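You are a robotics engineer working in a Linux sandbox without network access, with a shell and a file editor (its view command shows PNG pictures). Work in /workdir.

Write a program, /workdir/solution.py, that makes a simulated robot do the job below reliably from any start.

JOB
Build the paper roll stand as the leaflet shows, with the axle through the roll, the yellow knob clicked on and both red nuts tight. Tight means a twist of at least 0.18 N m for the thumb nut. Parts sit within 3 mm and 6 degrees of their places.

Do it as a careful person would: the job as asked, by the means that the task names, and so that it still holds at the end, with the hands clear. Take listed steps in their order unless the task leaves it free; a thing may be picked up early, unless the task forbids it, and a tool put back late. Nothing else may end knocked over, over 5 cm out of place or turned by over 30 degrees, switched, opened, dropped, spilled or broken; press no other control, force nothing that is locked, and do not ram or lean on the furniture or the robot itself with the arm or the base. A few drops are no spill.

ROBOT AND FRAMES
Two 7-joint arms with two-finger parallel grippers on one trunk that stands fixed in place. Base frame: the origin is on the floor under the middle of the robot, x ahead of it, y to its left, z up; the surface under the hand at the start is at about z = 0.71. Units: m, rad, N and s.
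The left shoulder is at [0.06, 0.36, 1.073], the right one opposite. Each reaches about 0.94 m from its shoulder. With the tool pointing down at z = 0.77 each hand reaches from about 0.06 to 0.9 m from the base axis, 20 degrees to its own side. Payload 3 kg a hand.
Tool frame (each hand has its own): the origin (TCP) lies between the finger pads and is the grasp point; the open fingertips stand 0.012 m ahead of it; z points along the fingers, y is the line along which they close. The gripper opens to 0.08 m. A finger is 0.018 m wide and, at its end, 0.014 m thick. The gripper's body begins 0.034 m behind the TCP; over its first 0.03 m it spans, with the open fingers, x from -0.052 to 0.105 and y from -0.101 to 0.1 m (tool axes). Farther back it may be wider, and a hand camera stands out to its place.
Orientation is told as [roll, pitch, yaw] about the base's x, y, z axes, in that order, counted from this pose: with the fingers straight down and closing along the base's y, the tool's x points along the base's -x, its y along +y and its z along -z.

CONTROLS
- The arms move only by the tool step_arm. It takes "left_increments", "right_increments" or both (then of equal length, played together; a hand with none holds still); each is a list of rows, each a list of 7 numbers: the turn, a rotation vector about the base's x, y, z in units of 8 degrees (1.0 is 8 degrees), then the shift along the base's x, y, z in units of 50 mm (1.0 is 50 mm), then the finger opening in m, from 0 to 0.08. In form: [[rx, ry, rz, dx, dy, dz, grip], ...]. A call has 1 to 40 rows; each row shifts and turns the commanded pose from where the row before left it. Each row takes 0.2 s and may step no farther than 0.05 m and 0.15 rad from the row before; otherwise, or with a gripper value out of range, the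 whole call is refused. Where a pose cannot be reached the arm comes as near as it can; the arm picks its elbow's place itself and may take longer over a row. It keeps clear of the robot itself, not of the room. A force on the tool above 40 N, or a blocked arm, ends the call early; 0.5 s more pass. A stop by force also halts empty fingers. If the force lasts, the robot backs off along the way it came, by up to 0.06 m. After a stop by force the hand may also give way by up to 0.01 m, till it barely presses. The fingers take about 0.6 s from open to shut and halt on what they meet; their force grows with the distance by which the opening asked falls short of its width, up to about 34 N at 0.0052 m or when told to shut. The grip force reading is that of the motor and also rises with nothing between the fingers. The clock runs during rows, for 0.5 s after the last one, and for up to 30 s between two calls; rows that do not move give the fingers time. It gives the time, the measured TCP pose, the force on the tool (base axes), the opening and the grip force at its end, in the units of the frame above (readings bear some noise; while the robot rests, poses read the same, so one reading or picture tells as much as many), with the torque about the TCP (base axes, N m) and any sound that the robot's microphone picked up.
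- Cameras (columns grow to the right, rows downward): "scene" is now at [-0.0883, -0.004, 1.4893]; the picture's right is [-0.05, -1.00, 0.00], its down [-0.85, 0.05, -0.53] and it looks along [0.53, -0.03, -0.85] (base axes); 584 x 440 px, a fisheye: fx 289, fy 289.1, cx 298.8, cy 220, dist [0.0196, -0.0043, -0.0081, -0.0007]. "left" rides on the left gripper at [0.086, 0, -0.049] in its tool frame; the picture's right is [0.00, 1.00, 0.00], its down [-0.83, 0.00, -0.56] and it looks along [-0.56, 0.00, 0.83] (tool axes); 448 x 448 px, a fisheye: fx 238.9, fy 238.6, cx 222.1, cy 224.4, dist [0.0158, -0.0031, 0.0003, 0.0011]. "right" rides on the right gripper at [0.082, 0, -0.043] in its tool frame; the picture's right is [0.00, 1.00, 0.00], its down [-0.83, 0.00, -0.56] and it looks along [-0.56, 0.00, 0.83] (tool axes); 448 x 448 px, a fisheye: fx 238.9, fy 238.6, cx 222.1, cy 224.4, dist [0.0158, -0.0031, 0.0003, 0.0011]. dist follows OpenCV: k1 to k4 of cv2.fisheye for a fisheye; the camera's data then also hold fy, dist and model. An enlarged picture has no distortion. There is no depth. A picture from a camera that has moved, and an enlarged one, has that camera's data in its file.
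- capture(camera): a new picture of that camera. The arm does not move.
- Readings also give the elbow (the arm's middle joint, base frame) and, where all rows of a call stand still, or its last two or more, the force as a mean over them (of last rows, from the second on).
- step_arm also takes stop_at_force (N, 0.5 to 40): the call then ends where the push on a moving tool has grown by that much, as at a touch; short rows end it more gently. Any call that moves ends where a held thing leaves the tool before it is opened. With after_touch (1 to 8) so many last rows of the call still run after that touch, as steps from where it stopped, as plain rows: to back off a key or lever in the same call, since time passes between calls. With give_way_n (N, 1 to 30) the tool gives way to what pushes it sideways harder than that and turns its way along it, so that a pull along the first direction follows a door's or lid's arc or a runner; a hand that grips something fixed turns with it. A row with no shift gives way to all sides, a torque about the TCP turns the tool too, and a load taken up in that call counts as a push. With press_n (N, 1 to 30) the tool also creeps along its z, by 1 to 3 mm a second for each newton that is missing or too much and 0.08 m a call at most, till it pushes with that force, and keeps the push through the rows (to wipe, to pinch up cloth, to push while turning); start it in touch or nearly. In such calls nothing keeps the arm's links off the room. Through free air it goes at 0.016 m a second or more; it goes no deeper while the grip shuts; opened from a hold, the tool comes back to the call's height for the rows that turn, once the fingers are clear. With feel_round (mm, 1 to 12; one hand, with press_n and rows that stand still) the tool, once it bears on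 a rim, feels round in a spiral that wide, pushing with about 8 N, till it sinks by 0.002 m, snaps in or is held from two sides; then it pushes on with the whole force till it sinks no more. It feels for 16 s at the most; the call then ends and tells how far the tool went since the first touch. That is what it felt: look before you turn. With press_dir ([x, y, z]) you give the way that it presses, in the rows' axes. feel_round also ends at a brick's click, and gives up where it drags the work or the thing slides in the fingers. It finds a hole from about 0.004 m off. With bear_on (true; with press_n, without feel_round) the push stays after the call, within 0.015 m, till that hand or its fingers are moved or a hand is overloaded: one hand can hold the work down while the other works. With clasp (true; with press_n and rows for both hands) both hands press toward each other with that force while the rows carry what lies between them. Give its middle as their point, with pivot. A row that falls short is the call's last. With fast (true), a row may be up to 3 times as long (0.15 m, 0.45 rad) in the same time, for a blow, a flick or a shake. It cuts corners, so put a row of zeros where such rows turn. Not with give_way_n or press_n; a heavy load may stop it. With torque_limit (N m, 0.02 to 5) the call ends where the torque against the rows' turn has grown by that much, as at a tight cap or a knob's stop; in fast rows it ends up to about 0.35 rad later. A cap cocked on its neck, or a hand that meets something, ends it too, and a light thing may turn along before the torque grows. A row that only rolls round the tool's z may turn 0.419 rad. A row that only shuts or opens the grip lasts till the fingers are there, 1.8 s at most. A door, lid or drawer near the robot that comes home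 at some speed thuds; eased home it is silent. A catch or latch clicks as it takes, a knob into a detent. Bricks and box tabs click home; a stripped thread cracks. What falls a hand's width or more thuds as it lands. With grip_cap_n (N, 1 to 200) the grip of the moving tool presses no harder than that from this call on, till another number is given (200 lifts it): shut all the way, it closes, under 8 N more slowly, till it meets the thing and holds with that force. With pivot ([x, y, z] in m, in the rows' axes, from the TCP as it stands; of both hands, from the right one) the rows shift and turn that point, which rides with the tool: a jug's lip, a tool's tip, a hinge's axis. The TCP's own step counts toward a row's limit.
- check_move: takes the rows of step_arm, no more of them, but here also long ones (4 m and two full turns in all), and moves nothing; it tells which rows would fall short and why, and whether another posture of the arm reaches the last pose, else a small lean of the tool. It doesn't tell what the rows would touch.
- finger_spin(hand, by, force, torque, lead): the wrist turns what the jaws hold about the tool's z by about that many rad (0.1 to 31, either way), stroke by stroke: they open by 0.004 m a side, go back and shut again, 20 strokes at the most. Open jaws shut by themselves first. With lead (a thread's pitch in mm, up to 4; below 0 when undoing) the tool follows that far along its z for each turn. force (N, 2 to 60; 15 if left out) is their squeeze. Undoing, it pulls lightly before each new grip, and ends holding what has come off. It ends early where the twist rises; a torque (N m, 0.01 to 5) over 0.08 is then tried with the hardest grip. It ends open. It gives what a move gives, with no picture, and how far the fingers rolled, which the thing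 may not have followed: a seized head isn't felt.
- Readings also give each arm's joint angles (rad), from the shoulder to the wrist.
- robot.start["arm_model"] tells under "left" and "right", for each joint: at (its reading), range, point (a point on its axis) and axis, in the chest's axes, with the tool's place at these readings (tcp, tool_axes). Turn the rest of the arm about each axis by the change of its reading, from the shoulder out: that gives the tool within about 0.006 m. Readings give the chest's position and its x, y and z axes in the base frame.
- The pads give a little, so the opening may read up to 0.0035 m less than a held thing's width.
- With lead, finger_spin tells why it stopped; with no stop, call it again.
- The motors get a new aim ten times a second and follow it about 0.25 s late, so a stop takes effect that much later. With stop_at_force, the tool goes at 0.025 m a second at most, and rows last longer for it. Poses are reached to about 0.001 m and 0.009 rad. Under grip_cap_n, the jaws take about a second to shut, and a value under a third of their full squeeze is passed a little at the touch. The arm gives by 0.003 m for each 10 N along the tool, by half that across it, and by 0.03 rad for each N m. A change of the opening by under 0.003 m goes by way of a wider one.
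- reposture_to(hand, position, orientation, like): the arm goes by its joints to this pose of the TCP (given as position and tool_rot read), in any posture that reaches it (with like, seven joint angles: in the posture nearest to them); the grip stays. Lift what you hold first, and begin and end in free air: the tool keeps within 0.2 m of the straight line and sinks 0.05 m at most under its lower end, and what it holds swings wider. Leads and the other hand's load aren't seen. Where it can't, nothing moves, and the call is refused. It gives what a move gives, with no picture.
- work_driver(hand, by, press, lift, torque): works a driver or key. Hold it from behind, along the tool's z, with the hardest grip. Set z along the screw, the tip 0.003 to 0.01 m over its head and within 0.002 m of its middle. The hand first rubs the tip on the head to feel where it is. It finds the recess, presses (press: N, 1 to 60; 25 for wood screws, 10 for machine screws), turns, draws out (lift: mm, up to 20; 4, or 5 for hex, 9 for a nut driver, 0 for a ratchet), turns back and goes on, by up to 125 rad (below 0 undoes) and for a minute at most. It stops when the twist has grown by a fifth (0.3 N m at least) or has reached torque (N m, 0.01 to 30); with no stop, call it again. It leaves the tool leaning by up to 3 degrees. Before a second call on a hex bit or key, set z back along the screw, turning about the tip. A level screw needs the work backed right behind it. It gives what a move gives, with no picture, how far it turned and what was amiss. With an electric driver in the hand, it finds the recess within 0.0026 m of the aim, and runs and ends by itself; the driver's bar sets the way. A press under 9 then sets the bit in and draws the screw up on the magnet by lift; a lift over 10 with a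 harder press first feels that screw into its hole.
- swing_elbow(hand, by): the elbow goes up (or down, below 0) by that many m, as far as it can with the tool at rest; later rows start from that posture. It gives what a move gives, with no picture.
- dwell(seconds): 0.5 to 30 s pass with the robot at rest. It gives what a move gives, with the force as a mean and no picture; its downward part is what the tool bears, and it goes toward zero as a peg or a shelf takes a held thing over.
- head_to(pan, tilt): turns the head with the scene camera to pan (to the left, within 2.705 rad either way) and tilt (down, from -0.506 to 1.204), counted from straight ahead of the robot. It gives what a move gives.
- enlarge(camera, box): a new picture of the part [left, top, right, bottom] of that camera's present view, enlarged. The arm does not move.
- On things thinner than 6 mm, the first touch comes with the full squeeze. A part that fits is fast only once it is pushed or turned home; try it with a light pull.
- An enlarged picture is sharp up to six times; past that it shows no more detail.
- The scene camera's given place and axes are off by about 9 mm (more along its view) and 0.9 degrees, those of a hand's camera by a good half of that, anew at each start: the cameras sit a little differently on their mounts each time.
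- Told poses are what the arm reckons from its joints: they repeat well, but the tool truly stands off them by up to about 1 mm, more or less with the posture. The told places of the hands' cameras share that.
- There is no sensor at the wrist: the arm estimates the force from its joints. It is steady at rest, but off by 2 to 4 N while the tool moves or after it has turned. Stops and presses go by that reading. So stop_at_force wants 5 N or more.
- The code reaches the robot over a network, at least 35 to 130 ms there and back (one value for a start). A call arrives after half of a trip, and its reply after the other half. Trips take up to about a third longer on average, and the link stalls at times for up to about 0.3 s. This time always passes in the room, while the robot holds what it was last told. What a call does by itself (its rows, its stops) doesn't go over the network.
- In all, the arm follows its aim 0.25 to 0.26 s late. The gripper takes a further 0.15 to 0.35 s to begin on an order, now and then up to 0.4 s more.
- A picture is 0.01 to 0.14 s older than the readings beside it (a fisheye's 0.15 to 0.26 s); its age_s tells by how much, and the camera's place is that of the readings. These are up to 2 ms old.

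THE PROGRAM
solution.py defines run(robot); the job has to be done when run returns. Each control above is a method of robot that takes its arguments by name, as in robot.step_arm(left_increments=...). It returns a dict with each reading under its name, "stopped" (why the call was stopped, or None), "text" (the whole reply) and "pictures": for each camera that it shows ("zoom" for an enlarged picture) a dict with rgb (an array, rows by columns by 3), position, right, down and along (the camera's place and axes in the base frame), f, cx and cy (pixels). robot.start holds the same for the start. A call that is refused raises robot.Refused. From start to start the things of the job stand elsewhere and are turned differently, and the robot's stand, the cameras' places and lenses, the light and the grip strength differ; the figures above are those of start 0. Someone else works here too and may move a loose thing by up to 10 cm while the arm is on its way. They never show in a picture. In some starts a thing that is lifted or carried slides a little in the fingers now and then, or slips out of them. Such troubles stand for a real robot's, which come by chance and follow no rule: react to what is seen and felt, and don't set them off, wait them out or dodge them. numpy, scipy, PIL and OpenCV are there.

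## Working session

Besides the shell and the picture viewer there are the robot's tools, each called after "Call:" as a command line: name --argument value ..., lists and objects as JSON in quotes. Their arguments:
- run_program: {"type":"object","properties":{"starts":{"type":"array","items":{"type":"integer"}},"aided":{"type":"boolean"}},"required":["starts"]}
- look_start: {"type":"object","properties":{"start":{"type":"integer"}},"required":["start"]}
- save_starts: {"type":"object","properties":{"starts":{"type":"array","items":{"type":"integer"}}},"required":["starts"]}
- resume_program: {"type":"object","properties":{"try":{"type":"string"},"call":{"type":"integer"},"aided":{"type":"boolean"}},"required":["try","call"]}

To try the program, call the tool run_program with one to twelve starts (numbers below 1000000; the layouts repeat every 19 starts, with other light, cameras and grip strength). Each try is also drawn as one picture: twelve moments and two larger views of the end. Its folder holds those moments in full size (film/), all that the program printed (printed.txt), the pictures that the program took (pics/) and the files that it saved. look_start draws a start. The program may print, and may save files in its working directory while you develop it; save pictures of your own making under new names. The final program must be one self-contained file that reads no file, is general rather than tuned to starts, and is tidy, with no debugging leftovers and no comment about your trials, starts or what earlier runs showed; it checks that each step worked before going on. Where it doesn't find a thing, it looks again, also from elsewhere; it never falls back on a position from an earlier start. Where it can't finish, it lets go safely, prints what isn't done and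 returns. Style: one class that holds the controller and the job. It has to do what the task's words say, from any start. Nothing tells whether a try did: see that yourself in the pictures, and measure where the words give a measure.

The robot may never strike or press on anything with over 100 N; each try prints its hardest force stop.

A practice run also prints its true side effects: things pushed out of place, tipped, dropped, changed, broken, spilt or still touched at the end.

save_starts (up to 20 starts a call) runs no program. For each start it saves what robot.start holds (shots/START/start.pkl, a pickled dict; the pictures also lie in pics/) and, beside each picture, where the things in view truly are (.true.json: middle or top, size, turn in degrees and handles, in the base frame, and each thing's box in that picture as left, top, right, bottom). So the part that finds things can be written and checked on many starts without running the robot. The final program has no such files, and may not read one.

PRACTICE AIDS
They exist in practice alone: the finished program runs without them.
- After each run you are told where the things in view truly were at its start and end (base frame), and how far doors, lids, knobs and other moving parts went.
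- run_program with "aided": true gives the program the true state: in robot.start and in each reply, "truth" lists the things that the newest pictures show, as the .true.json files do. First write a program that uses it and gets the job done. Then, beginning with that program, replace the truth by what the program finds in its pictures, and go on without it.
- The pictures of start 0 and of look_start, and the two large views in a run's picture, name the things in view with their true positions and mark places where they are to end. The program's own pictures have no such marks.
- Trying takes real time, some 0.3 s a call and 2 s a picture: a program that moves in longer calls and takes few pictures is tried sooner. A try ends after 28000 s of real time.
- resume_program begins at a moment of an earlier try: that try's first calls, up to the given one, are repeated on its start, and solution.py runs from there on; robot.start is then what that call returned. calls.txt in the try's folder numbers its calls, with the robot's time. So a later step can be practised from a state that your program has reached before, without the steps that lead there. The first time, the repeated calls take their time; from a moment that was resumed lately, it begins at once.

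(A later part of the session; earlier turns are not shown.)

```bash
cd /workdir; cat src/10_head.py
```

```text
"""Builds the paper roll stand with two arms, following the leaflet's seven steps.

Every part is known by its shape. The hand cameras are calibrated on the board, parts are located by
fitting their edges to pictures, and a held part is measured against its seat before it is put in.
Poses are 4 x 4 matrices in metres; shapes are given in millimetres and angles in degrees.
"""
from contextlib import suppress
from functools import cache
from itertools import product
from types import SimpleNamespace

import cv2
import numpy as np
from scipy.ndimage import gaussian_filter1d, maximum_filter
from scipy.spatial.transform import Rotation

MM = 0.001
TABLE = 0.71
HANDS = ("left", "right")
OTHER = {"left": "right", "right": "left"}
SIDE = {"left": 1, "right": -1}
SHOULDER = {hand: np.array([0.06, 0.36 * side]) for hand, side in SIDE.items()}
NEAR = 0.36  # nearer than this to its shoulder, a hand is cramped
OPEN = 0.08
POSTURE = [-0.6, -0.41, 0.0, 2.48, 0.0, 1.33, 0.0]  # the joint angles of a parked arm
WRIST = 150  # how far a hand turns to either side of its middle
GIVE = 0.0003  # how far the arm yields along the fingers for each newton
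SEEN = 0.62  # the share of a part's edges that a picture has to bear out


# ---------------------------------------------------------------- geometry

def at(x=0.0, y=0.0, z=0.0):
    pose = np.eye(4)
    pose[:3, 3] = x, y, z
    return pose


def turn(axis, degrees):
    pose = np.eye(4)
    pose[:3, :3] = Rotation.from_euler(axis, degrees, degrees=True).as_matrix()
    return pose


def down(yaw=0.0, lean=0.0):
    """Fingers down, camera toward -x, then leaned (above 0 the camera rises) and turned."""
    return turn("z", yaw) @ turn("y", lean) @ np.diag([-1.0, 1.0, -1.0, 1.0])


def inv(pose):
    return np.linalg.inv(pose)


def carry(pose, points):
    return np.asarray(points, float) @ pose[:3, :3].T + pose[:3, 3]


def unit(vectors):
    return vectors / np.maximum(np.linalg.norm(vectors, axis=-1, keepdims=True), 1e-12)


def nudge(twist):
    """The pose made of a shift and a rotation vector."""
    pose = at(*twist[:3])
    pose[:3, :3] = Rotation.from_rotvec(twist[3:]).as_matrix()
    return pose


def rotvec(pose):
    return Rotation.from_matrix(pose[:3, :3]).as_rotvec()


def apart(a, b):
    """Distance and angle between two poses."""
    return np.linalg.norm(a[:3, 3] - b[:3, 3]), np.degrees(np.linalg.norm(rotvec(inv(a) @ b)))


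def wrap(degrees):
    return (degrees + 180.0) % 360.0 - 180.0


def yaw_of(pose):
    return np.degrees(np.arctan2(pose[1, 0], pose[0, 0]))


def level(pose):
    """The same place and heading with the z axis upright."""
    return at(*pose[:3, 3]) @ turn("z", yaw_of(pose))


def raised(pose, height):
    return at(z=height - pose[2, 3]) @ pose


def squares(points):
    """The indices of points in a map of 200 by 200 squares of 1 cm."""
    return tuple(np.clip(((points[:, :2] + [0.5, 1.0]) * 100).astype(int), 0, 199).T)


def doubt(x, y, z, roll, pitch, yaw):
    """Standard deviations of a pose along and about its own axes, from mm and degrees."""
    return np.r_[np.array([x, y, z]) * MM, np.radians([roll, pitch, yaw])]


# ---------------------------------------------------------------- shapes

def box(x0, x1, y0, y1, z0, z1, hole=False):
    low, high = np.array([x0, y0, z0]) * MM, np.array([x1, y1, z1]) * MM
    return SimpleNamespace(middle=(low + high) / 2, half=np.abs(high - low) / 2, axis=None, hole=hole)


def rod(axis, start, end, radius, offset=(0, 0, 0), hole=False):
    middle, half = np.array(offset, float), np.full(3, float(radius))
    middle[axis], half[axis] = (start + end) / 2, (end - start) / 2
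    return SimpleNamespace(middle=middle * MM, half=half * MM, axis=axis, hole=hole, radius=radius * MM)


def tray(length, width):
    x, y = length / 2, width / 2
    return [box(-x, x, -y, y, 0, 11), box(5 - x, x - 5, 5 - y, y - 5, 4, 11, hole=True)]


def hand_solids(opening):
    """The room that the fingers close on, the hand's camera, the gripper and the wrist in the tool frame."""
    y = opening / MM / 2
    solids = [box(-9, 9, -y, y, -6, 12), box(75, 107, -15, 15, -72, -34), box(-20, 20, -102, 102, -108, -37),
              box(-9, 9, -100, 100, -37, -34), box(-52, -32, -17, 17, -80, -45), rod(2, -260, -108, 46)]
    for s in (-1, 1):
        solids += [box(-9, 9, s * y, s * (y + 14), -6, 12), box(-10, 10, s * (y + 8), s * (y + 20), -18, -6),
                   box(-10.5, 10.5, s * (y + 12), s * (y + 26), -34, -18)]
    return solids


def shape(colour, rest, period, solids):
    """rest: usual height of the shape's origin over the table; period: the turn that maps it on itself."""
    return SimpleNamespace(colour=colour, rest=rest * MM, period=period, solids=solids)


# Long parts lie along their x axis and are gripped along y. Origins: the middle of the board's top, a side
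# piece's shoulder, the inner face of the axle's head, the roll's middle, and the underside of all others.
SLOT_X, SLOT_Y, STUD_X, STUD_Y = 115, 35, 125, -52
SHAPES = {
    "board": shape("wood", 20, 360, [box(-150, 150, -75, 75, -20, 0)] + [
        solid for s in (-1, 1) for solid in (
            box(s * SLOT_X - 6.5, s * SLOT_X + 6.5, SLOT_Y - 20.5, SLOT_Y + 20.5, -16, 0, hole=True),
            rod(2, 0, 22, 3, (s * STUD_X, STUD_Y, 0)))]),
    "fork": shape("teal", 10, 360, [box(-14.8, 0, -20, 20, -5.9, 5.9), box(0, 81.8, -27, 27, -5.9, 5.9),
                                    box(81.8, 93.7, -20, 20, -5.9, 5.9), box(39, 94, -6.5, 6.5, -6, 6, hole=True)]),
    "axle": shape("wood", 19, 360, [rod(0, -20, -17, 11), rod(0, -17, 0, 14), rod(0, 0, 260.7, 6)]),
    "roll": shape("white", 32, 180, [rod(0, -105, 105, 28), rod(0, -105, 105, 11, hole=True)]),
    "knob": shape("yellow", 0, 0, [rod(2, 0, 18, 14), rod(2, 18, 21, 11), rod(2, 0, 13, 6.3, hole=True)]),
    "ledge": shape("white", 11, 180, [box(-135, 135, -29, 29, 0, 10)] + [
        solid for s in (-1, 1) for solid in (
            box(s * SLOT_X - 7, s * SLOT_X + 7, -21, 21, 0, 10, hole=True), box(-98, 98, s * 23, s * 29, 10, 16))]),
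    "bar": shape("teal", 11, 180, [box(-140, 140, -11, 11, 0, 10)] + [
        rod(2, 0, 10, 3.8, (s * STUD_X, 0, 0), hole=True) for s in (-1, 1)]),
    "nut": shape("red", 0, 0, [rod(2, 0, 4, 7.5), rod(2, 4, 16, 13.7), rod(2, 0, 16, 3.25, hole=True)]),
    "large tray": shape("black", 0, 180, tray(330, 310)),
    "small tray": shape("black", 0, 180, tray(210, 220)),
}
# How wide each part is between the fingers, and at what height and places along it it can be gripped.
GRIPS = {"fork": (54, 8.5, (16, 40, 65)), "axle": (28, 2, (-11.5,)), "roll": (56, 3, (0, -40, 40, -80, 80)),
         "ledge": (58, 14, (0, -40, 40, -80, 80, -120, 120)), "bar": (22, 14, (0, -50, 50, -100, 100)),
         "knob": (28, 16, (0,)), "nut": (27, 16, (0,))}
LEANS = (-22, 50)  # how far a hand can lean when it is down on the table
AXLE, AXLE_Z, AXLE_X = 0.261, 0.045, 0.124  # the shaft's length and height, and the places of head and knob
ROLL_Z, LEDGE_Z, PRONG_Z, STUD_Z = 0.0415, 0.082, 0.094, 0.022  # heights over the board
FORKS, NUTS, SMALL = ("fork1", "fork2"), ("nut1", "nut2"), ("knob", "nut1", "nut2")
STROKES = {"right": (55, -17), "left": (17, -55)}  # the hand's turns at its stud that keep it off the stand
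BOARD, LYING, LOOSE = doubt(3, 3, 0.3, 0.1, 0.1, 1), doubt(3, 3, 2, 1, 1, 2), doubt(3, 3, 3, 3, 3, 3)
RESTING, ALONG = doubt(3, 3, 0.2, 0.1, 0.1, 2), doubt(2, 0.5, 0.5, 0.1, 0.1, 0.1)
HELD, SLID = doubt(2, 1.2, 2, 0.5, 1.5, 0.5), doubt(5, 1, 5, 0.3, 7, 0.3)  # in the axes of the holding tool
ENDS = [[-SLOT_X * MM, 0, 0], [SLOT_X * MM, 0, 0]]
YAWS = sorted(range(-180, 180, 15), key=abs)
FORK_GRASPS = [at(0.077) @ turn("y", -90) @ turn("z", yaw) for yaw in (180, 0)]
HEAD_GRASP = at(-0.0165) @ down(0, -30)  # on the axle's head, clear of the side piece
ROLL_GRASP = at(-0.003, 0, 0.003) @ down(0, 10)  # where roll and axle balance, the camera over the side piece


def shape_of(name):
    return SHAPES[name.rstrip("12")]


def width_of(name):
    return GRIPS[name.rstrip("12")][0] * MM


def centre_of(name):
    ends = np.array([solid.middle + s * solid.half for solid in shape_of(name).solids for s in (-1, 1)])
    return (ends.min(0) + ends.max(0)) / 2


def ways_to_lie(name, pose):
    """Poses with the same middle in which a dropped part may have come to rest."""
    if name in SMALL:
        turns = [turn("y", 180)] + [turn("z", yaw) @ turn("y", 90) for yaw in range(0, 360, 30)]
    else:
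        turns = [turn(axis, angle) for axis in "xy" for angle in (-17, 17)] + [turn("x", 180)] * (name == "ledge")
    return [level(pose @ at(*centre_of(name))) @ tilt @ at(*-centre_of(name)) for tilt in [at(), *turns]]


def grasps_of(name, pose):
    """All grasps of a part that lies so, in its frame; those of a tumbled nut or knob allow to tip it up."""
    if name in SMALL:
        yaws = YAWS if abs(pose[2, 2]) > 0.7 else [yaw_of(pose @ turn("y", -90)) + flip for flip in (0, 180)]
        tools = [at(*carry(pose, centre_of(name))) @ down(yaw, lean) @ at(z=-0.004) for lean in LEANS for yaw in yaws]
        return sorted((inv(pose) @ tool for tool in tools), key=lambda grasp: setting_lean(name, inv(grasp))[1])
    _, height, places = GRIPS[name.rstrip("12")]
    return [turn("x", 180 * (pose[2, 2] < 0)) @ at(x * MM, 0, height * MM) @ down(yaw, lean)
            for lean in (0, 30) for x in places for yaw in (0, 180)]


def setting_lean(name, in_hand):
    """The hand's lean that best sets a held part down the right way up, and the tilt that is left."""
    lean = np.degrees(np.arctan2(in_hand[0, 2], -in_hand[2, 2]))
    lean = (lean + 70) % 180 - 70 if name in FORKS else wrap(lean - 14) + 14
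    return np.clip(lean, *LEANS), round(abs(lean - np.clip(lean, *LEANS)))


def span(solid, origin, rays):
    """Where rays enter and leave a box or rod; entry lies beyond exit for a miss."""
    start = origin - solid.middle
    safe = np.where(np.abs(rays) < 1e-9, 1e-9, rays)
    a, b = (-solid.half - start) / safe, (solid.half - start) / safe
    enter, leave = np.minimum(a, b).max(1), np.maximum(a, b).min(1)
    if solid.axis is not None:
        flat = np.arange(3) != solid.axis
        s, d = start[flat], safe[:, flat]
        square = (d * d).sum(1)
        middle = -(d @ s) / square
        reach = middle ** 2 - (s @ s - solid.radius ** 2) / square
        half = np.sqrt(np.maximum(reach, 0))
        enter = np.maximum(enter, np.where(reach > 0, middle - half, np.inf))
        leave = np.minimum(leave, middle + half)
    return enter, leave


def cast(solids, origin, targets):
    """How far the rays from origin toward the targets go before they meet the solids."""
    rays = unit(targets - origin)
    enter, leave = np.array([span(solid, origin, rays) for solid in solids]).transpose(1, 0, 2)
    hole = np.array([solid.hole for solid in solids])
    first = np.where(hole[:, None], leave, enter)
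    within = (first[:, None] + 1e-6 > enter) & (first[:, None] + 1e-6 < leave)
    return np.where(within[:, ~hole].any(1) & ~within[:, hole].any(1) & (first > 0), first, 9.0).min(0)


def distance(solids, points):
    """Signed distance of points from the solids."""
    result = np.full(len(points), np.inf)
    for solid in sorted(solids, key=lambda s: s.hole):
        offset = points - solid.middle
        over = np.abs(offset) - solid.half
        if solid.axis is not None:
            radial = np.linalg.norm(np.delete(offset, solid.axis, 1), axis=1) - solid.radius
            over = np.c_[over[:, solid.axis], radial]
        gap = np.linalg.norm(np.maximum(over, 0), axis=1) + np.minimum(over.max(1), 0)
        result = np.maximum(result, -gap) if solid.hole else np.minimum(result, gap)
    return result


def outline(solids, eye=(1, 1, 1), step=0.006):
    """Points on the solids' edges and the steps between them, with the flanks of rods as seen from eye."""
    points, directions = [], []

    def line(middle, axis, half):
        count = int(np.clip(2 * half / step, 3, 250))
        steps = np.linspace(-1, 1, count) * max(half - 0.0015, half * 0.4)
        points.append(middle + np.outer(steps, np.eye(3)[axis]))
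        directions.append(np.tile(np.eye(3)[axis] * 2 * half / count, (count, 1)))

    for solid in solids:
        if solid.axis is None:
            for axis in range(3):
                for signs in ((-1, -1), (-1, 1), (1, -1), (1, 1)):
                    line(solid.middle + np.insert(signs, axis, 0) * solid.half, axis, solid.half[axis])
            continue
        along, u, v = np.roll(np.eye(3), -solid.axis, 0)
        angles = np.linspace(0, 2 * np.pi, int(np.clip(2 * np.pi * solid.radius / step, 16, 120)), endpoint=False)
        ring = np.outer(np.cos(angles), u) + np.outer(np.sin(angles), v)
        for s in (-1, 1):
            points.append(solid.middle + s * solid.half * along + solid.radius * ring)
            directions.append(np.cross(along, ring) * solid.radius * angles[1])
        eu, ev = (eye - solid.middle) @ u, (eye - solid.middle) @ v
        if not solid.hole and np.hypot(eu, ev) > solid.radius and solid.half[solid.axis] > 0.002:
            for angle in np.arctan2(ev, eu) + np.array([-1, 1]) * np.arccos(solid.radius / np.hypot(eu, ev)):
                flank = solid.middle + solid.radius * (np.cos(angle) * u + np.sin(angle) * v)
                line(flank, solid.axis, solid.half[solid.axis])
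    return np.vstack(points), np.vstack(directions)


@cache
def points_of(name):
    return outline(shape_of(name).solids)[0]


def visible_edges(solids, eye, points, directions):
    """Those edge points that show from eye: place, direction, sideways direction and whether on the
    silhouette, where the sideways direction points away from the part."""
    reach = np.linalg.norm(points - eye, axis=1)
    across = np.cross(directions, points - eye)
    facing = np.linalg.norm(across, axis=1) / reach / np.linalg.norm(directions, axis=1)
    across = unit(across)
    step = 0.0003
    middle, plus, minus = (cast(solids, eye, points + s * step * across) for s in (0, 1, -1))
    silhouette = (plus > 8) != (minus > 8)
    crease = (plus < 8) & (minus < 8) & (np.abs(plus + minus - 2 * reach) > step)
    keep = (silhouette | crease) & (middle > reach - 0.0005) & (facing > 0.05)
    keep &= np.minimum(plus, minus) < reach + 0.004
    across[minus > 8] *= -1
    return points[keep], directions[keep], across[keep], silhouette[keep]


# ---------------------------------------------------------------- pictures

def project(lens, camera, points):
    """Pixels of base-frame points; points far off the axis land outside the picture."""
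    local = carry(inv(camera), points)
    if "dist" in lens:
        radius = np.maximum(np.hypot(local[:, 0], local[:, 1]), 1e-9)
        angle = np.arctan2(radius, local[:, 2])
        scale = angle * np.polyval([*lens["dist"][::-1], 1.0], np.minimum(angle, 1.2) ** 2) / radius
    else:
        scale = 1 / np.maximum(local[:, 2], 1e-4)
    return local[:, :2] * scale[:, None] * [lens["f"], lens.get("fy", lens["f"])] + [lens["cx"], lens["cy"]]


def in_picture(lens, camera, points):
    pixels = project(lens, camera, points)
    lit = "dist" not in lens or np.linalg.norm(pixels - [lens["cx"], lens["cy"]], axis=1) < 245
    return ((pixels > 4) & (pixels < 443)).all(1) & lit


def sample(image, pixels):
    pixels = pixels.astype(np.float32)
    return cv2.remap(image, pixels[..., 0], pixels[..., 1], cv2.INTER_LINEAR, borderMode=cv2.BORDER_REPLICATE)


def ramp(value, low, high):
    return np.clip((value - low) / (high - low), 0, 1)


def likeness(rgb, colour):
    """How much each pixel looks like a part's colour, from 0 to 1."""
    hue, saturation, value = cv2.split(cv2.cvtColor(rgb.astype(np.float32) / 255, cv2.COLOR_RGB2HSV))
    if colour == "white":
        return ramp(saturation, 0.42, 0.28) * ramp(value, 0.2, 0.4)
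    if colour == "black":
        return ramp(value, 0.42, 0.22)
    middle, width, pale = {"wood": (32, 14, 0.24), "teal": (186, 22, 0.36),
                           "red": (2, 13, 0.5), "yellow": (50, 9, 0.6)}[colour]
    return (ramp(np.abs(wrap(hue - middle)), width + 7, width) * ramp(saturation, pale - 0.09, pale + 0.09)
            * ramp(saturation * value, 0.03, 0.07))


def contrast_image(rgb):
    """Brightness and colour channels in which a step counts alike in light and in shade."""
    light = np.log(cv2.GaussianBlur(rgb.astype(np.float32), (0, 0), 0.7) + 40)
    return light @ np.array([[0.33, 1.0, -0.5], [0.33, 0.0, 1.0], [0.33, -1.0, -0.5]], np.float32)
```

```bash
cd /workdir; cat src/20_body.py
```

```text
class StandBuilder:
    """The controller and the job."""

    def __init__(self, robot):
        self.robot = robot
        self.reading = robot.start
        self.lens = {hand: robot.start["pictures"][hand] for hand in HANDS}
        self.aim = {hand: self.tool(hand) for hand in HANDS}
        self.mount = {hand: inv(self.tool(hand)) @ self.told_camera(self.lens[hand]) for hand in HANDS}
        self.correction = {hand: np.eye(4) for hand in HANDS}
        self.grip = {hand: OPEN for hand in HANDS}
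        self.held = {hand: None for hand in HANDS}
        self.in_hand = {}  # each held part's pose in the tool frame
        self.entry = {}  # the tool pose from which it is being put in
        self.where = {}
        self.home = {}  # where each part lay at first
        self.mounted = {}  # part: what it sits on, and its pose on that
        self.doubted = set()  # parts that have to be looked for
        self.mistaken = []  # places where something else was taken for a part
        self.stuck = 0  # how often a light pull has not freed a part
        self.evidence = []

    # ------------------------------------------------------------ moving

    def tool(self, hand):
        angles = np.degrees(self.reading[hand + "_tool_rot"])
        return at(*self.reading[hand + "_position"]) @ turn("xyz", angles) @ down()

    def opening(self, hand):
        return self.reading[hand + "_opening"]

    def lost(self, hand):
        return self.held[hand] is not None and self.opening(hand) < 0.015

    def note(self, reply):
        self.reading = reply
        for hand, name in self.held.items():
            if name:
                self.where[name] = self.tool(hand) @ self.in_hand[hand]
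                self.where.update({rider: self.where[name] @ seat for rider, seat in self.riders(name).items()})
        return reply

    def riders(self, name):
        return {rider: seat for rider, (carrier, seat) in self.mounted.items() if carrier == name}

    def carried(self):
        return [part for name in self.held.values() if name for part in (name, *self.riders(name))]

    @staticmethod
    def heading(hand, pose):
        """Splits a tool pose into a turn about the vertical, unwound as the wrist allows, and a lean."""
        _, _, z, w = Rotation.from_matrix((pose @ down())[:3, :3]).as_quat()
        outward = np.degrees(np.arctan2(*(pose[:2, 3] - SHOULDER[hand])[::-1]))
        middle = outward - 45 * SIDE[hand] * (1 - max(pose[2, 0], 0) ** 2)
        yaw = middle + wrap(np.degrees(2 * np.arctan2(z, w)) - middle)
        return yaw, rotvec(pose @ down() @ turn("z", -yaw)), abs(yaw - middle)

    def legs(self, hand, start, goal, step, count=None):
        """Poses on a straight way from start to goal, at most step apart."""
        (yaw0, lean0, _), (yaw1, lean1, _) = self.heading(hand, start), self.heading(hand, goal)
        if abs(wrap(yaw1 - yaw0)) < 25:
            yaw1 = yaw0 + wrap(yaw1 - yaw0)
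        angle = np.radians(abs(yaw1 - yaw0)) + np.linalg.norm(lean1 - lean0)
        count = count or int(max(apart(start, goal)[0], angle * 0.3) / step) + 1
        return [nudge(np.r_[start[:3, 3] + t * (goal[:3, 3] - start[:3, 3]), lean0 + t * (lean1 - lean0)])
                @ down(yaw0 + t * (yaw1 - yaw0)) for t in np.arange(1, count + 1) / count]

    def route(self, hand, goals, step):
        poses = [self.aim[hand]]
        for goal in goals:
            poses += self.legs(hand, poses[-1], goal, step)
        return poses[1:]

    def rows(self, hand, poses):
        """The rows that lead through these poses; a number among them sets the finger opening."""
        rows, before = [], self.aim[hand]
        for pose in poses:
            if np.isscalar(pose):
                self.grip[hand], pose = pose, before
            rows.append([*(np.degrees(rotvec(pose @ inv(before))) / 8).tolist(),
                         *((pose[:3, 3] - before[:3, 3]) / 0.05).tolist(), float(self.grip[hand])])
            before = pose
        return rows

    def play(self, routes, **options):
        """Runs the hands along their poses together; tells whether nothing stopped them."""
        length = max(map(len, routes.values()))
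        for first in range(0, length, 40):
            part = {hand: (poses + poses[-1:] * length)[first:min(first + 40, length)]
                    for hand, poses in routes.items()}
            rows = {hand + "_increments": self.rows(hand, poses) for hand, poses in part.items()}
            stopped = self.note(self.robot.step_arm(**rows, **options))["stopped"]
            for hand, poses in part.items():
                self.aim[hand] = self.tool(hand) if stopped else poses[-1]
            if "left the tool" in (stopped or "") or any(map(self.lost, HANDS)):
                raise RuntimeError("a part slipped out of the fingers")
            if stopped:
                return False
        return True

    def move(self, hand, *goals, speed=0.2, settle=2):
        """A move through free air; it has to arrive."""
        poses = self.route(hand, goals, speed * 0.2)
        arrived = self.play({hand: poses + poses[-1:] * settle})
        off, angle = apart(self.tool(hand), goals[-1])
        if arrived and settle and 1 < max(off / 0.001, angle) < 15:
            self.aim[hand] = self.tool(hand)
            arrived = self.play({hand: self.route(hand, goals[-1:], 0.02) + [goals[-1]] * 2})
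            off, angle = apart(self.tool(hand), goals[-1])
        if not arrived or off > 0.004 or angle > 2.5:
            self.aim[hand] = self.tool(hand)
            raise RuntimeError(f"the {hand} hand did not arrive ({self.reading['stopped'] or 'it fell short'})")

    def reaches(self, hand, *goals):
        """Whether the hand can follow a way through these poses."""
        poses = self.route(hand, goals, 0.04)
        rows = self.rows(hand, poses[::-(len(poses) // 40 + 1)][::-1])
        return "fall short" not in self.robot.check_move(**{hand + "_increments": rows})["text"]

    def set_grip(self, hand, opening):
        self.play({hand: [opening, self.aim[hand], self.aim[hand]]}, grip_cap_n=200)

    def hull(self, hand, pose):
        """Points on a hand and on what it holds, with the tool at that pose."""
        points = outline(hand_solids(self.opening(hand)), step=0.008)[0]
        if name := self.held[hand]:
            load = [carry(seat, points_of(part)) for part, seat in {name: at(), **self.riders(name)}.items()]
            points = np.vstack([points, carry(self.in_hand[hand], np.vstack(load))])
        return carry(pose, points)

    def clearance(self, hand, pose, ignore=()):
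        """How near a hand and what it holds would come to the parts that lie around.

        To a hand that has no business at the stand, the parts on that count as a little larger."""
        points, solids = self.hull(hand, pose), hand_solids(self.opening(hand))
        other, shy = OTHER[hand], 0.006 * {"board", *self.mounted}.isdisjoint(ignore)
        gaps = [points[:, 2].min() - TABLE + 0.01,
                distance(hand_solids(self.opening(other)), carry(inv(self.tool(other)), points)).min() - 0.01]
        for name, place in self.where.items():
            if name not in (*ignore, *self.carried()) and apart(place, pose)[0] < 0.5:
                gap = min(distance(shape_of(name).solids, carry(inv(place), points)).min(),
                          distance(solids, carry(inv(pose), self.corners(name))).min())
                gaps.append(gap - shy * (name in self.riders("board")))
        return min(gaps)

    def way_over(self, hand, goal):
        """Up, across above everything on the table, and down to the goal.

        The way bends round the room by the shoulder, which a hand can enter only low down. There, and with a nut
        or the knob, which should not fall far, it goes only as high as the things along it demand."""
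        start, shoulder, small = self.aim[hand], SHOULDER[hand], self.held[hand] in SMALL
        if apart(start, goal)[0] < 0.02 and apart(start, goal)[1] < 10:
            return [goal]
        skyline = np.full((200, 200), TABLE + 0.01)
        for points in map(self.corners, set(self.where) - set(self.carried())):
            patch = cv2.convexHull(np.column_stack(squares(points)[::-1]).astype(np.int32))
            skyline = np.maximum(skyline, cv2.fillConvexPoly(np.zeros_like(skyline), patch, points[:, 2].max()))
        skyline = maximum_filter(skyline, 7)
        way, heights = [start, *self.legs(hand, start, goal, 0.036)], []
        radii = np.array([np.linalg.norm(pose[:2, 3] - shoulder) for pose in way])
        steps = 0.03 * np.arange(len(way))
        wider = np.maximum(radii, np.minimum(np.minimum(radii[0] + steps, radii[-1] + steps[::-1]), NEAR))
        way = [at(*unit(pose[:2, 3] - shoulder) * more) @ pose for pose, more in zip(way, wider - radii)]
        for pose, radius in zip(way, wider):
            hull = self.hull(hand, pose)
            ground = skyline[squares(hull)] if small or radius < NEAR - 0.01 else max(skyline.max(), TABLE + 0.06)
            heights.append(pose[2, 3] + (0.015 if small else 0.025) + (ground - hull[:, 2]).max())
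        least = np.minimum([pose[2, 3] for pose in way], start[2, 3] if small else np.inf)
        return [*map(raised, way, np.maximum(maximum_filter(heights, 3), least)), goal]

    def twist(self, hand):
        """How far an arm has wound up about its shoulder, in rad; a wrist that is bent back counts fourfold."""
        angles = self.reading[hand + "_joint angles"]
        return max(abs(angles[2]), -4 * angles[5])

    @staticmethod
    def parking_place(hand, bearing=POSTURE[0], reach=NEAR, height=1.06):
        return at(*SHOULDER[hand], height) @ turn("z", -SIDE[hand] * np.degrees(bearing)) @ at(reach) @ down(0, 15)

    def parked(self, hand):
        return apart(self.tool(hand), self.parking_place(hand))[0] < 0.005 and self.twist(hand) < 0.6

    def go(self, hand, goal):
        """Takes a hand to a pose; an arm that cannot follow, or winds up, starts afresh from its parking place."""
        self.entry.pop(hand, None)
        small = self.held[hand] in SMALL
        if not self.parked(hand) and self.reaches(hand, *(way := self.way_over(hand, goal))):
            self.move(hand, *way, speed=0.1 if small else 0.2)
            if small or self.twist(hand) < 1.7 or np.linalg.norm(goal[:2, 3] - SHOULDER[hand]) < NEAR:
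                return
        self.park(hand)
        if not self.reaches(hand, *(way := self.way_over(hand, goal))):
            raise RuntimeError(f"the {hand} hand has no way to get there")
        self.move(hand, *way)

    def park(self, hand):
        """Takes a hand up and to its side and unwinds the arm; one that is wound far up unwinds further in."""
        def ways():
            start = self.aim[hand]
            outward = at(*SHOULDER[hand] + 0.45 * unit(start[:2, 3] - SHOULDER[hand]), 0.95) @ inv(at(*start[:3, 3]))
            for post in (place, outward @ start, *(self.parking_place(hand, bearing, 0.45) for bearing in (0.1, 0.6))):
                if self.reaches(hand, *(way := self.way_over(hand, post))):
                    yield way
            yield [at(z=0.1) @ self.aim[hand]]

        self.entry.pop(hand, None)
        if self.parked(hand):
            return
        place = self.parking_place(hand)
        angles = Rotation.from_matrix((place @ down())[:3, :3]).as_euler("xyz").tolist()
        for way in ways():
            if not self.play({hand: self.route(hand, way, 0.04) + way[-1:] * 2}):
                raise RuntimeError(f"the {hand} hand met something")
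            with suppress(self.robot.Refused):
                if not self.parked(hand):
                    self.note(self.robot.reposture_to(hand=hand, position=place[:3, 3].tolist(), orientation=angles,
                                                      like=POSTURE))
                    self.aim[hand] = self.tool(hand)
                return
        raise RuntimeError(f"the {hand} arm does not unwind")

    def choose(self, hand, poses, ignore=(), room=0.003):
        if (index := self.best_of(hand, poses, ignore, room)) is None:
            raise RuntimeError(f"the {hand} hand has no way to get there")
        return index

    def best_of(self, hand, poses, ignore=(), room=0.003, back=0.0):
        """The index of the first pose that the hand can take up clear of things, else of the clearest one.

        It comes to the pose along its fingers, from that far back."""
        poses = {i: pose for i, pose in enumerate(poses) if self.heading(hand, pose)[2] < WRIST}
        gaps = {i: min(room, *(self.clearance(hand, pose @ at(z=-rest), ignore) for rest in {0, back / 2, back}))
                for i, pose in poses.items()}
        free = [i for i in sorted(gaps, key=lambda i: -gaps[i])[:40] if gaps[i] > -0.002]
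        while free:
            for i in free:
                if self.reaches(hand, *self.way_over(hand, poses[i] @ at(z=-back)), poses[i]):
                    return i
            if self.parked(hand):
                break
            self.park(hand)
        return None

    def creep(self, hand, goal, speed=0.02, force=9):
        """A slow move that ends at a touch; tells whether it got there untouched."""
        return self.play({hand: self.route(hand, [goal], speed * 0.2) + [goal]}, stop_at_force=force)

    def press(self, hand, force, seconds=2.0, way=(), **options):
        """Pushes along the fingers, on a way and then at rest, and eases off where the tool has got to."""
        way = [self.aim[hand], *way]
        self.play({hand: way + way[-1:] * int(seconds * 5)}, press_n=force, **options)
        self.aim[hand] = self.tool(hand) @ at(z=self.push(hand) * GIVE)

    def push(self, hand):
        """The force with which the tool presses along its fingers."""
        return -np.dot(self.reading[hand + "_contact_force"], self.tool(hand)[:3, 2])

    # ------------------------------------------------------------ seeing

    @staticmethod
    def told_camera(picture):
        pose = at(*picture["position"])
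        pose[:3, :3] = Rotation.from_matrix(np.c_[picture["right"], picture["down"], picture["along"]]).as_matrix()
        return pose

    def camera(self, view):
        return view.told @ self.correction[view.hand]

    def facing(self, hand, point, reach, yaw, tilt):
        """The tool pose whose camera looks at point from reach away, tilt off the vertical."""
        pose = down(yaw, 34 - tilt)
        camera = pose @ self.mount[hand] @ self.correction[hand]
        return at(*(point - reach * camera[:3, 2] - camera[:3, 3])) @ pose

    def look(self, hand, points=None, margin=0.012):
        """A picture by a hand's camera, enlarged around the points if they are close enough together."""
        picture = None
        if points is not None:
            lens, camera = self.lens[hand], self.tool(hand) @ self.mount[hand] @ self.correction[hand]
            pixels = np.clip(project(lens, camera, points), 0, 447)
            pad = margin * lens["f"] / np.linalg.norm(points - camera[:3, 3], axis=1).min()
            half = max(np.ptp(pixels, axis=0).max() / 2 + pad, 38)
            if half < 150:
                middle = np.clip((pixels.min(0) + pixels.max(0)) / 2, half, 447 - half)
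                frame = [int(v) for v in (*(middle - half), *(middle + half))]
                picture = self.robot.enlarge(camera=hand, box=frame)["pictures"]["zoom"]
        if picture is None:
            picture = self.robot.capture(camera=hand)["pictures"][hand]
        rgb = np.asarray(picture["rgb"])
        return SimpleNamespace(
            hand=hand, lens=picture, told=self.told_camera(picture), rgb=rgb, contrast=contrast_image(rgb),
            hands=[(hand_solids(self.opening(h))[1:], self.tool(h), h) for h in HANDS])

    def corners(self, name):
        return carry(self.where[name], points_of(name))

    @staticmethod
    def unhidden(view, camera, points, name, poses):
        """Which points of a part are hidden neither by a hand nor by another part."""
        clear = np.ones(len(points), bool)
        eye = camera[:3, 3]
        screens = [(solids[1:] if hand == view.hand else solids, pose, 0.0012)
                   for solids, pose, hand in view.hands]
        screens += [(shape_of(other).solids, pose, 0.0004) for other, pose in poses.items()
                    if other != name and "tray" not in other]
        reach = np.linalg.norm(points - eye, axis=1)
        for solids, pose, margin in screens:
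            grown = [SimpleNamespace(**{**vars(s), "half": s.half + (-margin if s.hole else margin)}) for s in solids]
            if not any(s.hole for s in solids):
                solids = grown
            clear &= cast(solids, carry(inv(pose), eye), carry(inv(pose), points)) > reach - margin
        return clear

    def edge_evidence(self, view, camera, name, poses, frame, search):
        """For each edge point of a part: the picture's edges across it, and how it shifts with frame and camera."""
        form, pose = shape_of(name), poses[name]
        eye = carry(inv(pose), camera[:3, 3])
        framed = in_picture(view.lens, camera, carry(pose, points_of(name)))
        if framed.sum() < 4:
            return None
        spacing = 5 * np.median(np.linalg.norm(points_of(name)[framed] - eye, axis=1)) / view.lens["f"]
        local, along = outline(form.solids, eye, min(spacing, 0.005))
        inside = in_picture(view.lens, camera, carry(pose, local))
        local, along, across, silhouette = visible_edges(form.solids, eye, local[inside], along[inside])
        keep = self.unhidden(view, camera, carry(pose, local), name, poses)
        if keep.sum() < 4:
            return None
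        local, along, across, silhouette = local[keep], along[keep], across[keep], silhouette[keep]
        points = carry(pose, local)
        pixels = project(view.lens, camera, points)
        slope = np.stack([project(view.lens, camera, points + 1e-5 * axis) - pixels for axis in np.eye(3)], 2) / 1e-5
        tangent = np.einsum("nij,nj->ni", slope, along @ pose[:3, :3].T)
        length, tangent = np.minimum(np.linalg.norm(tangent, axis=1) / 4, 1), unit(tangent)
        normal = tangent[:, ::-1] * [1, -1]
        pull = np.einsum("ni,nij->nj", normal, slope)
        outward = np.sign(np.einsum("nj,nj->n", pull, across @ pose[:3, :3].T))[:, None]
        normal, pull = normal * outward, pull * outward
        scale = np.linalg.norm(pull, axis=1)

        reach = int(np.clip(search * np.median(scale), 5, 70)) + 3
        offsets = np.arange(-reach, reach + 0.25, 0.5)
        lines = pixels[:, None] + offsets[:, None] * normal[:, None]
        profile = sum(sample(view.contrast, lines + k * tangent[:, None]) for k in (-1.5, 0, 1.5)) / 3
        step = np.linalg.norm(gaussian_filter1d(profile, 1.4, axis=1, order=1), axis=2) * 2
        before, after = np.roll(step, 1, 1), np.roll(step, -1, 1)
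        peak = (step > before) & (step >= after) & (np.abs(offsets) < reach - 2)
        peak &= ((lines > 1) & (lines < 446)).all(2)
        places = offsets + 0.25 * (after - before) / np.maximum(2 * step - before - after, 1e-9)
        strength = peak * step ** 2 / (step ** 2 + 0.025 ** 2)
        strength *= step / np.maximum(maximum_filter(step, (1, 9)), 1e-9)
        like = likeness(sample(view.rgb, lines), form.colour)
        inner, outer = np.roll(like, 4, 1), np.roll(like, -4, 1)
        beyond = 1 - 0.6 * outer * (form.colour not in ("white", "black"))
        strength *= np.where(silhouette[:, None], (0.15 + 0.85 * inner) * beyond, 0.6 * np.maximum(inner, outer))

        by_part, by_camera = pull @ frame[:3, :3], pull @ camera[:3, :3]
        return SimpleNamespace(
            view=view, name=name, seen=keep.mean() * framed.mean(), pixels=pixels, scale=scale, silhouette=silhouette,
            length=length, offsets=offsets, places=np.where(peak, places, 0), strength=strength,
            filled=like[silhouette, 2 * reach - 5], facing=(pull @ pose[:3, :2] / scale[:, None]) ** 2,
            part=np.c_[by_part, np.cross(carry(inv(frame), points), by_part)],
            camera=-np.c_[by_camera, np.cross(carry(inv(camera), points), by_camera)])

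    @staticmethod
    def best_guess(evidence, spread, blur):
        """The most promising of many poses drawn around the expected one."""
        draws = np.random.default_rng(0).normal(size=(2500, 6)) * np.linspace(0, 1.3, 2500)[:, None] ** 0.5
        score = -0.0012 * (draws ** 2).sum(1) * (1 + sum(e.length.sum() for e in evidence))
        for e in evidence:
            width = max(blur * np.median(e.scale), 1.0) * 2
            table = gaussian_filter1d(e.strength, width, axis=1, mode="constant") * width * 2.5
            index = np.rint(((draws * spread) @ e.part.T - e.offsets[0]) * 2).astype(int)
            score += np.minimum(table, 1)[np.arange(len(table)), np.clip(index, 0, len(e.offsets) - 1)] @ e.length
        return draws[score.argmax()] * spread

    def fit(self, views, spreads, search=0.008, calibrate=False):
        """Adjusts the poses of parts, within their spreads, until their edges lie on those of the pictures.

        The first view sets the frame, the others may be off a little; calibrate adjusts the cameras' mounts too.
        A held part is adjusted about its tool's axes. Returns for each part the share of its edges borne out."""
        poses = dict(self.where)
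        spreads = dict(spreads)
        names = list(spreads)
        frames = {**poses, **{name: self.tool(hand) for hand, name in self.held.items()}}
        for view in views:
            spreads[id(view)] = doubt(1, 1, 1, 0.2, 0.2, 0.2) * (0.4 if calibrate else 0.01 if view is views[0] else 1)
            if calibrate:
                spreads[view.hand] = doubt(5, 5, 15, 0.8, 0.8, 0.8)
        slot = {key: slice(6 * i, 6 * i + 6) for i, key in enumerate(spreads)}
        prior = np.concatenate(list(spreads.values()))
        total = np.zeros(len(prior))
        for stage, blurs in enumerate((np.geomspace(search / 2.5, search / 6, 6),
                                       np.geomspace(search / 5, 0.0005, 7), np.geomspace(0.0006, 0.0002, 5))):
            evidence = []
            self.follow(poses, names)
            for view in views:
                camera = self.camera(view) @ nudge(total[slot[id(view)]] + (calibrate and total[slot[view.hand]]))
                evidence += filter(None, (self.edge_evidence(view, camera, name, poses, frames[name] @ nudge(
                    total[slot[name]]), search / (1, 2, 5)[stage]) for name in names))
            self.evidence = evidence
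            if not evidence:
                return dict.fromkeys(names, 0.0)
            change = np.zeros(len(prior))
            if stage == 0 and not calibrate:
                blurs = blurs[3:]
                for name in names:
                    change[slot[name]] = self.best_guess([e for e in evidence if e.name == name],
                                                         spreads[name], search / 6)
            for blur in blurs:
                matrix, vector = np.diag(prior ** -2.0), -total * prior ** -2.0
                for e in evidence:
                    slopes = np.zeros((len(e.scale), len(prior)))
                    slopes[:, slot[e.name]], slopes[:, slot[id(e.view)]] = e.part, e.camera
                    if calibrate:
                        slopes[:, slot[e.view.hand]] = e.camera
                    width = np.maximum(blur * e.scale, 0.9)
                    votes = e.strength * np.exp(-0.5 * ((e.places - (slopes @ change)[:, None]) / width[:, None]) ** 2)
                    e.trust = votes.sum(1) / (votes.sum(1) + 0.08)
                    target = (votes * e.places).sum(1) / (votes.sum(1) + 1e-12)
                    weight = e.trust * e.length / (0.6 * width) ** 2 * min(1.0, 80 / e.length.sum())
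                    matrix += slopes.T @ (slopes * weight[:, None])
                    vector += slopes.T @ (weight * target)
                change = np.linalg.solve(matrix, vector)
            total += change
            for name in names:
                poses[name] = frames[name] @ nudge(total[slot[name]]) @ inv(frames[name]) @ self.where[name]
        self.where.update(self.follow(poses, names))
        for hand in {view.hand for view in views if calibrate}:
            self.correction[hand] = self.correction[hand] @ nudge(total[slot[hand]])
        for hand, name in self.held.items():
            if name in names:
                self.in_hand[hand] = inv(self.tool(hand)) @ self.where[name]
        return {name: self.agreement([e for e in evidence if e.name == name]) for name in names}

    def follow(self, poses, loose=()):
        """Puts each part that sits in or on another where that one is."""
        for name, (carrier, seat) in self.mounted.items():
            if name not in (*loose, *self.held.values()) and carrier in poses:
                poses[name] = poses[carrier] @ seat
        return poses

    @staticmethod
    def agreement(evidence):
        """The share of edges that are borne out; it counts less if those that face one way are not."""
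        def share(weigh, benefit=0.0):
            weights = [e.length * weigh(e) for e in evidence]
            borne = sum(e.trust @ w for e, w in zip(evidence, weights))
            return (borne + benefit) / (sum(w.sum() for w in weights) + benefit + 0.5)

        weakest = min(share(lambda e: e.facing[:, axis] * (0.4 + 0.6 * e.silhouette), 2.0) for axis in (0, 1))
        return min((share(lambda e: 1) + share(lambda e: e.silhouette)) / 2, weakest + 0.15)

    def candidates(self, view, name, height):
        """Likely poses of a part that lies at that height, from a top view made of the picture."""
        form, cell, middle, reach = shape_of(name), 0.003, view.told[:2, 3] + [0.1, 0], 0.45
        above = np.array([0.0003, 0.0002, 3.0])
        points, along, across, silhouette = visible_edges(form.solids, above, *outline(form.solids, above, cell))
        length = np.linalg.norm(along[:, :2], axis=1)
        edge, rim = length / length.sum(), length * silhouette / (length * silhouette).sum()
        top, centre = np.median(points[:, 2]), centre_of(name) * [1, 1, 0]
        points = points - centre
        extent = np.linalg.norm(points[:, :2], axis=1).max() + 0.012
        ticks = np.arange(-(reach + extent), reach + extent, cell)
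        x, y = np.meshgrid(middle[0] + ticks, middle[1] + ticks)
        ground = np.stack([x, y, np.full_like(x, height + top)], 2)
        camera = self.camera(view)
        pixels = project(view.lens, camera, ground.reshape(-1, 3)).reshape(*x.shape, 2)
        seen = ((pixels > 2) & (pixels < 445)).all(2).astype(np.float32)
        soft = max(0.35 * cell * view.lens["f"] / (camera[2, 3] - TABLE), 0.3)
        contrast = sample(cv2.GaussianBlur(view.contrast, (0, 0), soft), pixels)
        gx, gy = (cv2.Sobel(contrast, cv2.CV_32F, *order, scale=0.125) for order in ((1, 0), (0, 1)))
        power = (gx ** 2 + gy ** 2).sum(2) + 0.03 ** 2
        layers = [cv2.GaussianBlur(layer * seen, (0, 0), 0.8) for layer in (
            (gx ** 2 - gy ** 2).sum(2) / power, 2 * (gx * gy).sum(2) / power,
            likeness(sample(view.rgb, pixels), form.colour))]

        half = int(extent / cell)
        best, best_yaw = np.full(x.shape, -9.0, np.float32), np.zeros(x.shape)
        for yaw in np.arange(0, form.period or 1, 2 if extent > 0.11 else 5):
            spot, normal = carry(turn("z", yaw), points)[:, :2], carry(turn("z", yaw), across)[:, :2]
            kernels = np.zeros((3, 2 * half + 1, 2 * half + 1), np.float32)
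            marks = [(0, 0, (normal[:, 0] ** 2 - normal[:, 1] ** 2) * edge),
                     (1, 0, 2 * normal[:, 0] * normal[:, 1] * edge), (2, -0.004, rim), (2, 0.006, -0.6 * rim)]
            for layer, shift, weights in marks:
                column, row = (np.rint((spot + shift * normal) / cell).astype(int) + half).T
                np.add.at(kernels[layer], (row, column), weights)
            score = sum(cv2.filter2D(layer, -1, kernel, borderType=cv2.BORDER_CONSTANT)
                        for layer, kernel in zip(layers, kernels))
            best_yaw[score > best] = yaw
            best = np.maximum(best, score)
        best[np.hypot(x - middle[0], y - middle[1]) > reach] = -9
        peaks = np.argwhere((best == maximum_filter(best, 7)) & (best > 0.35))
        peaks = [p for p in map(tuple, peaks) if not self.occupied(name, camera[:3, 3], ground[p])]
        return [at(x[p], y[p], height) @ turn("z", best_yaw[p] + flip) @ at(*-centre)
                for p in sorted(peaks, key=lambda p: -best[p])[:3] for flip in (0, 180)[:1 + (form.period == 360)]]
```

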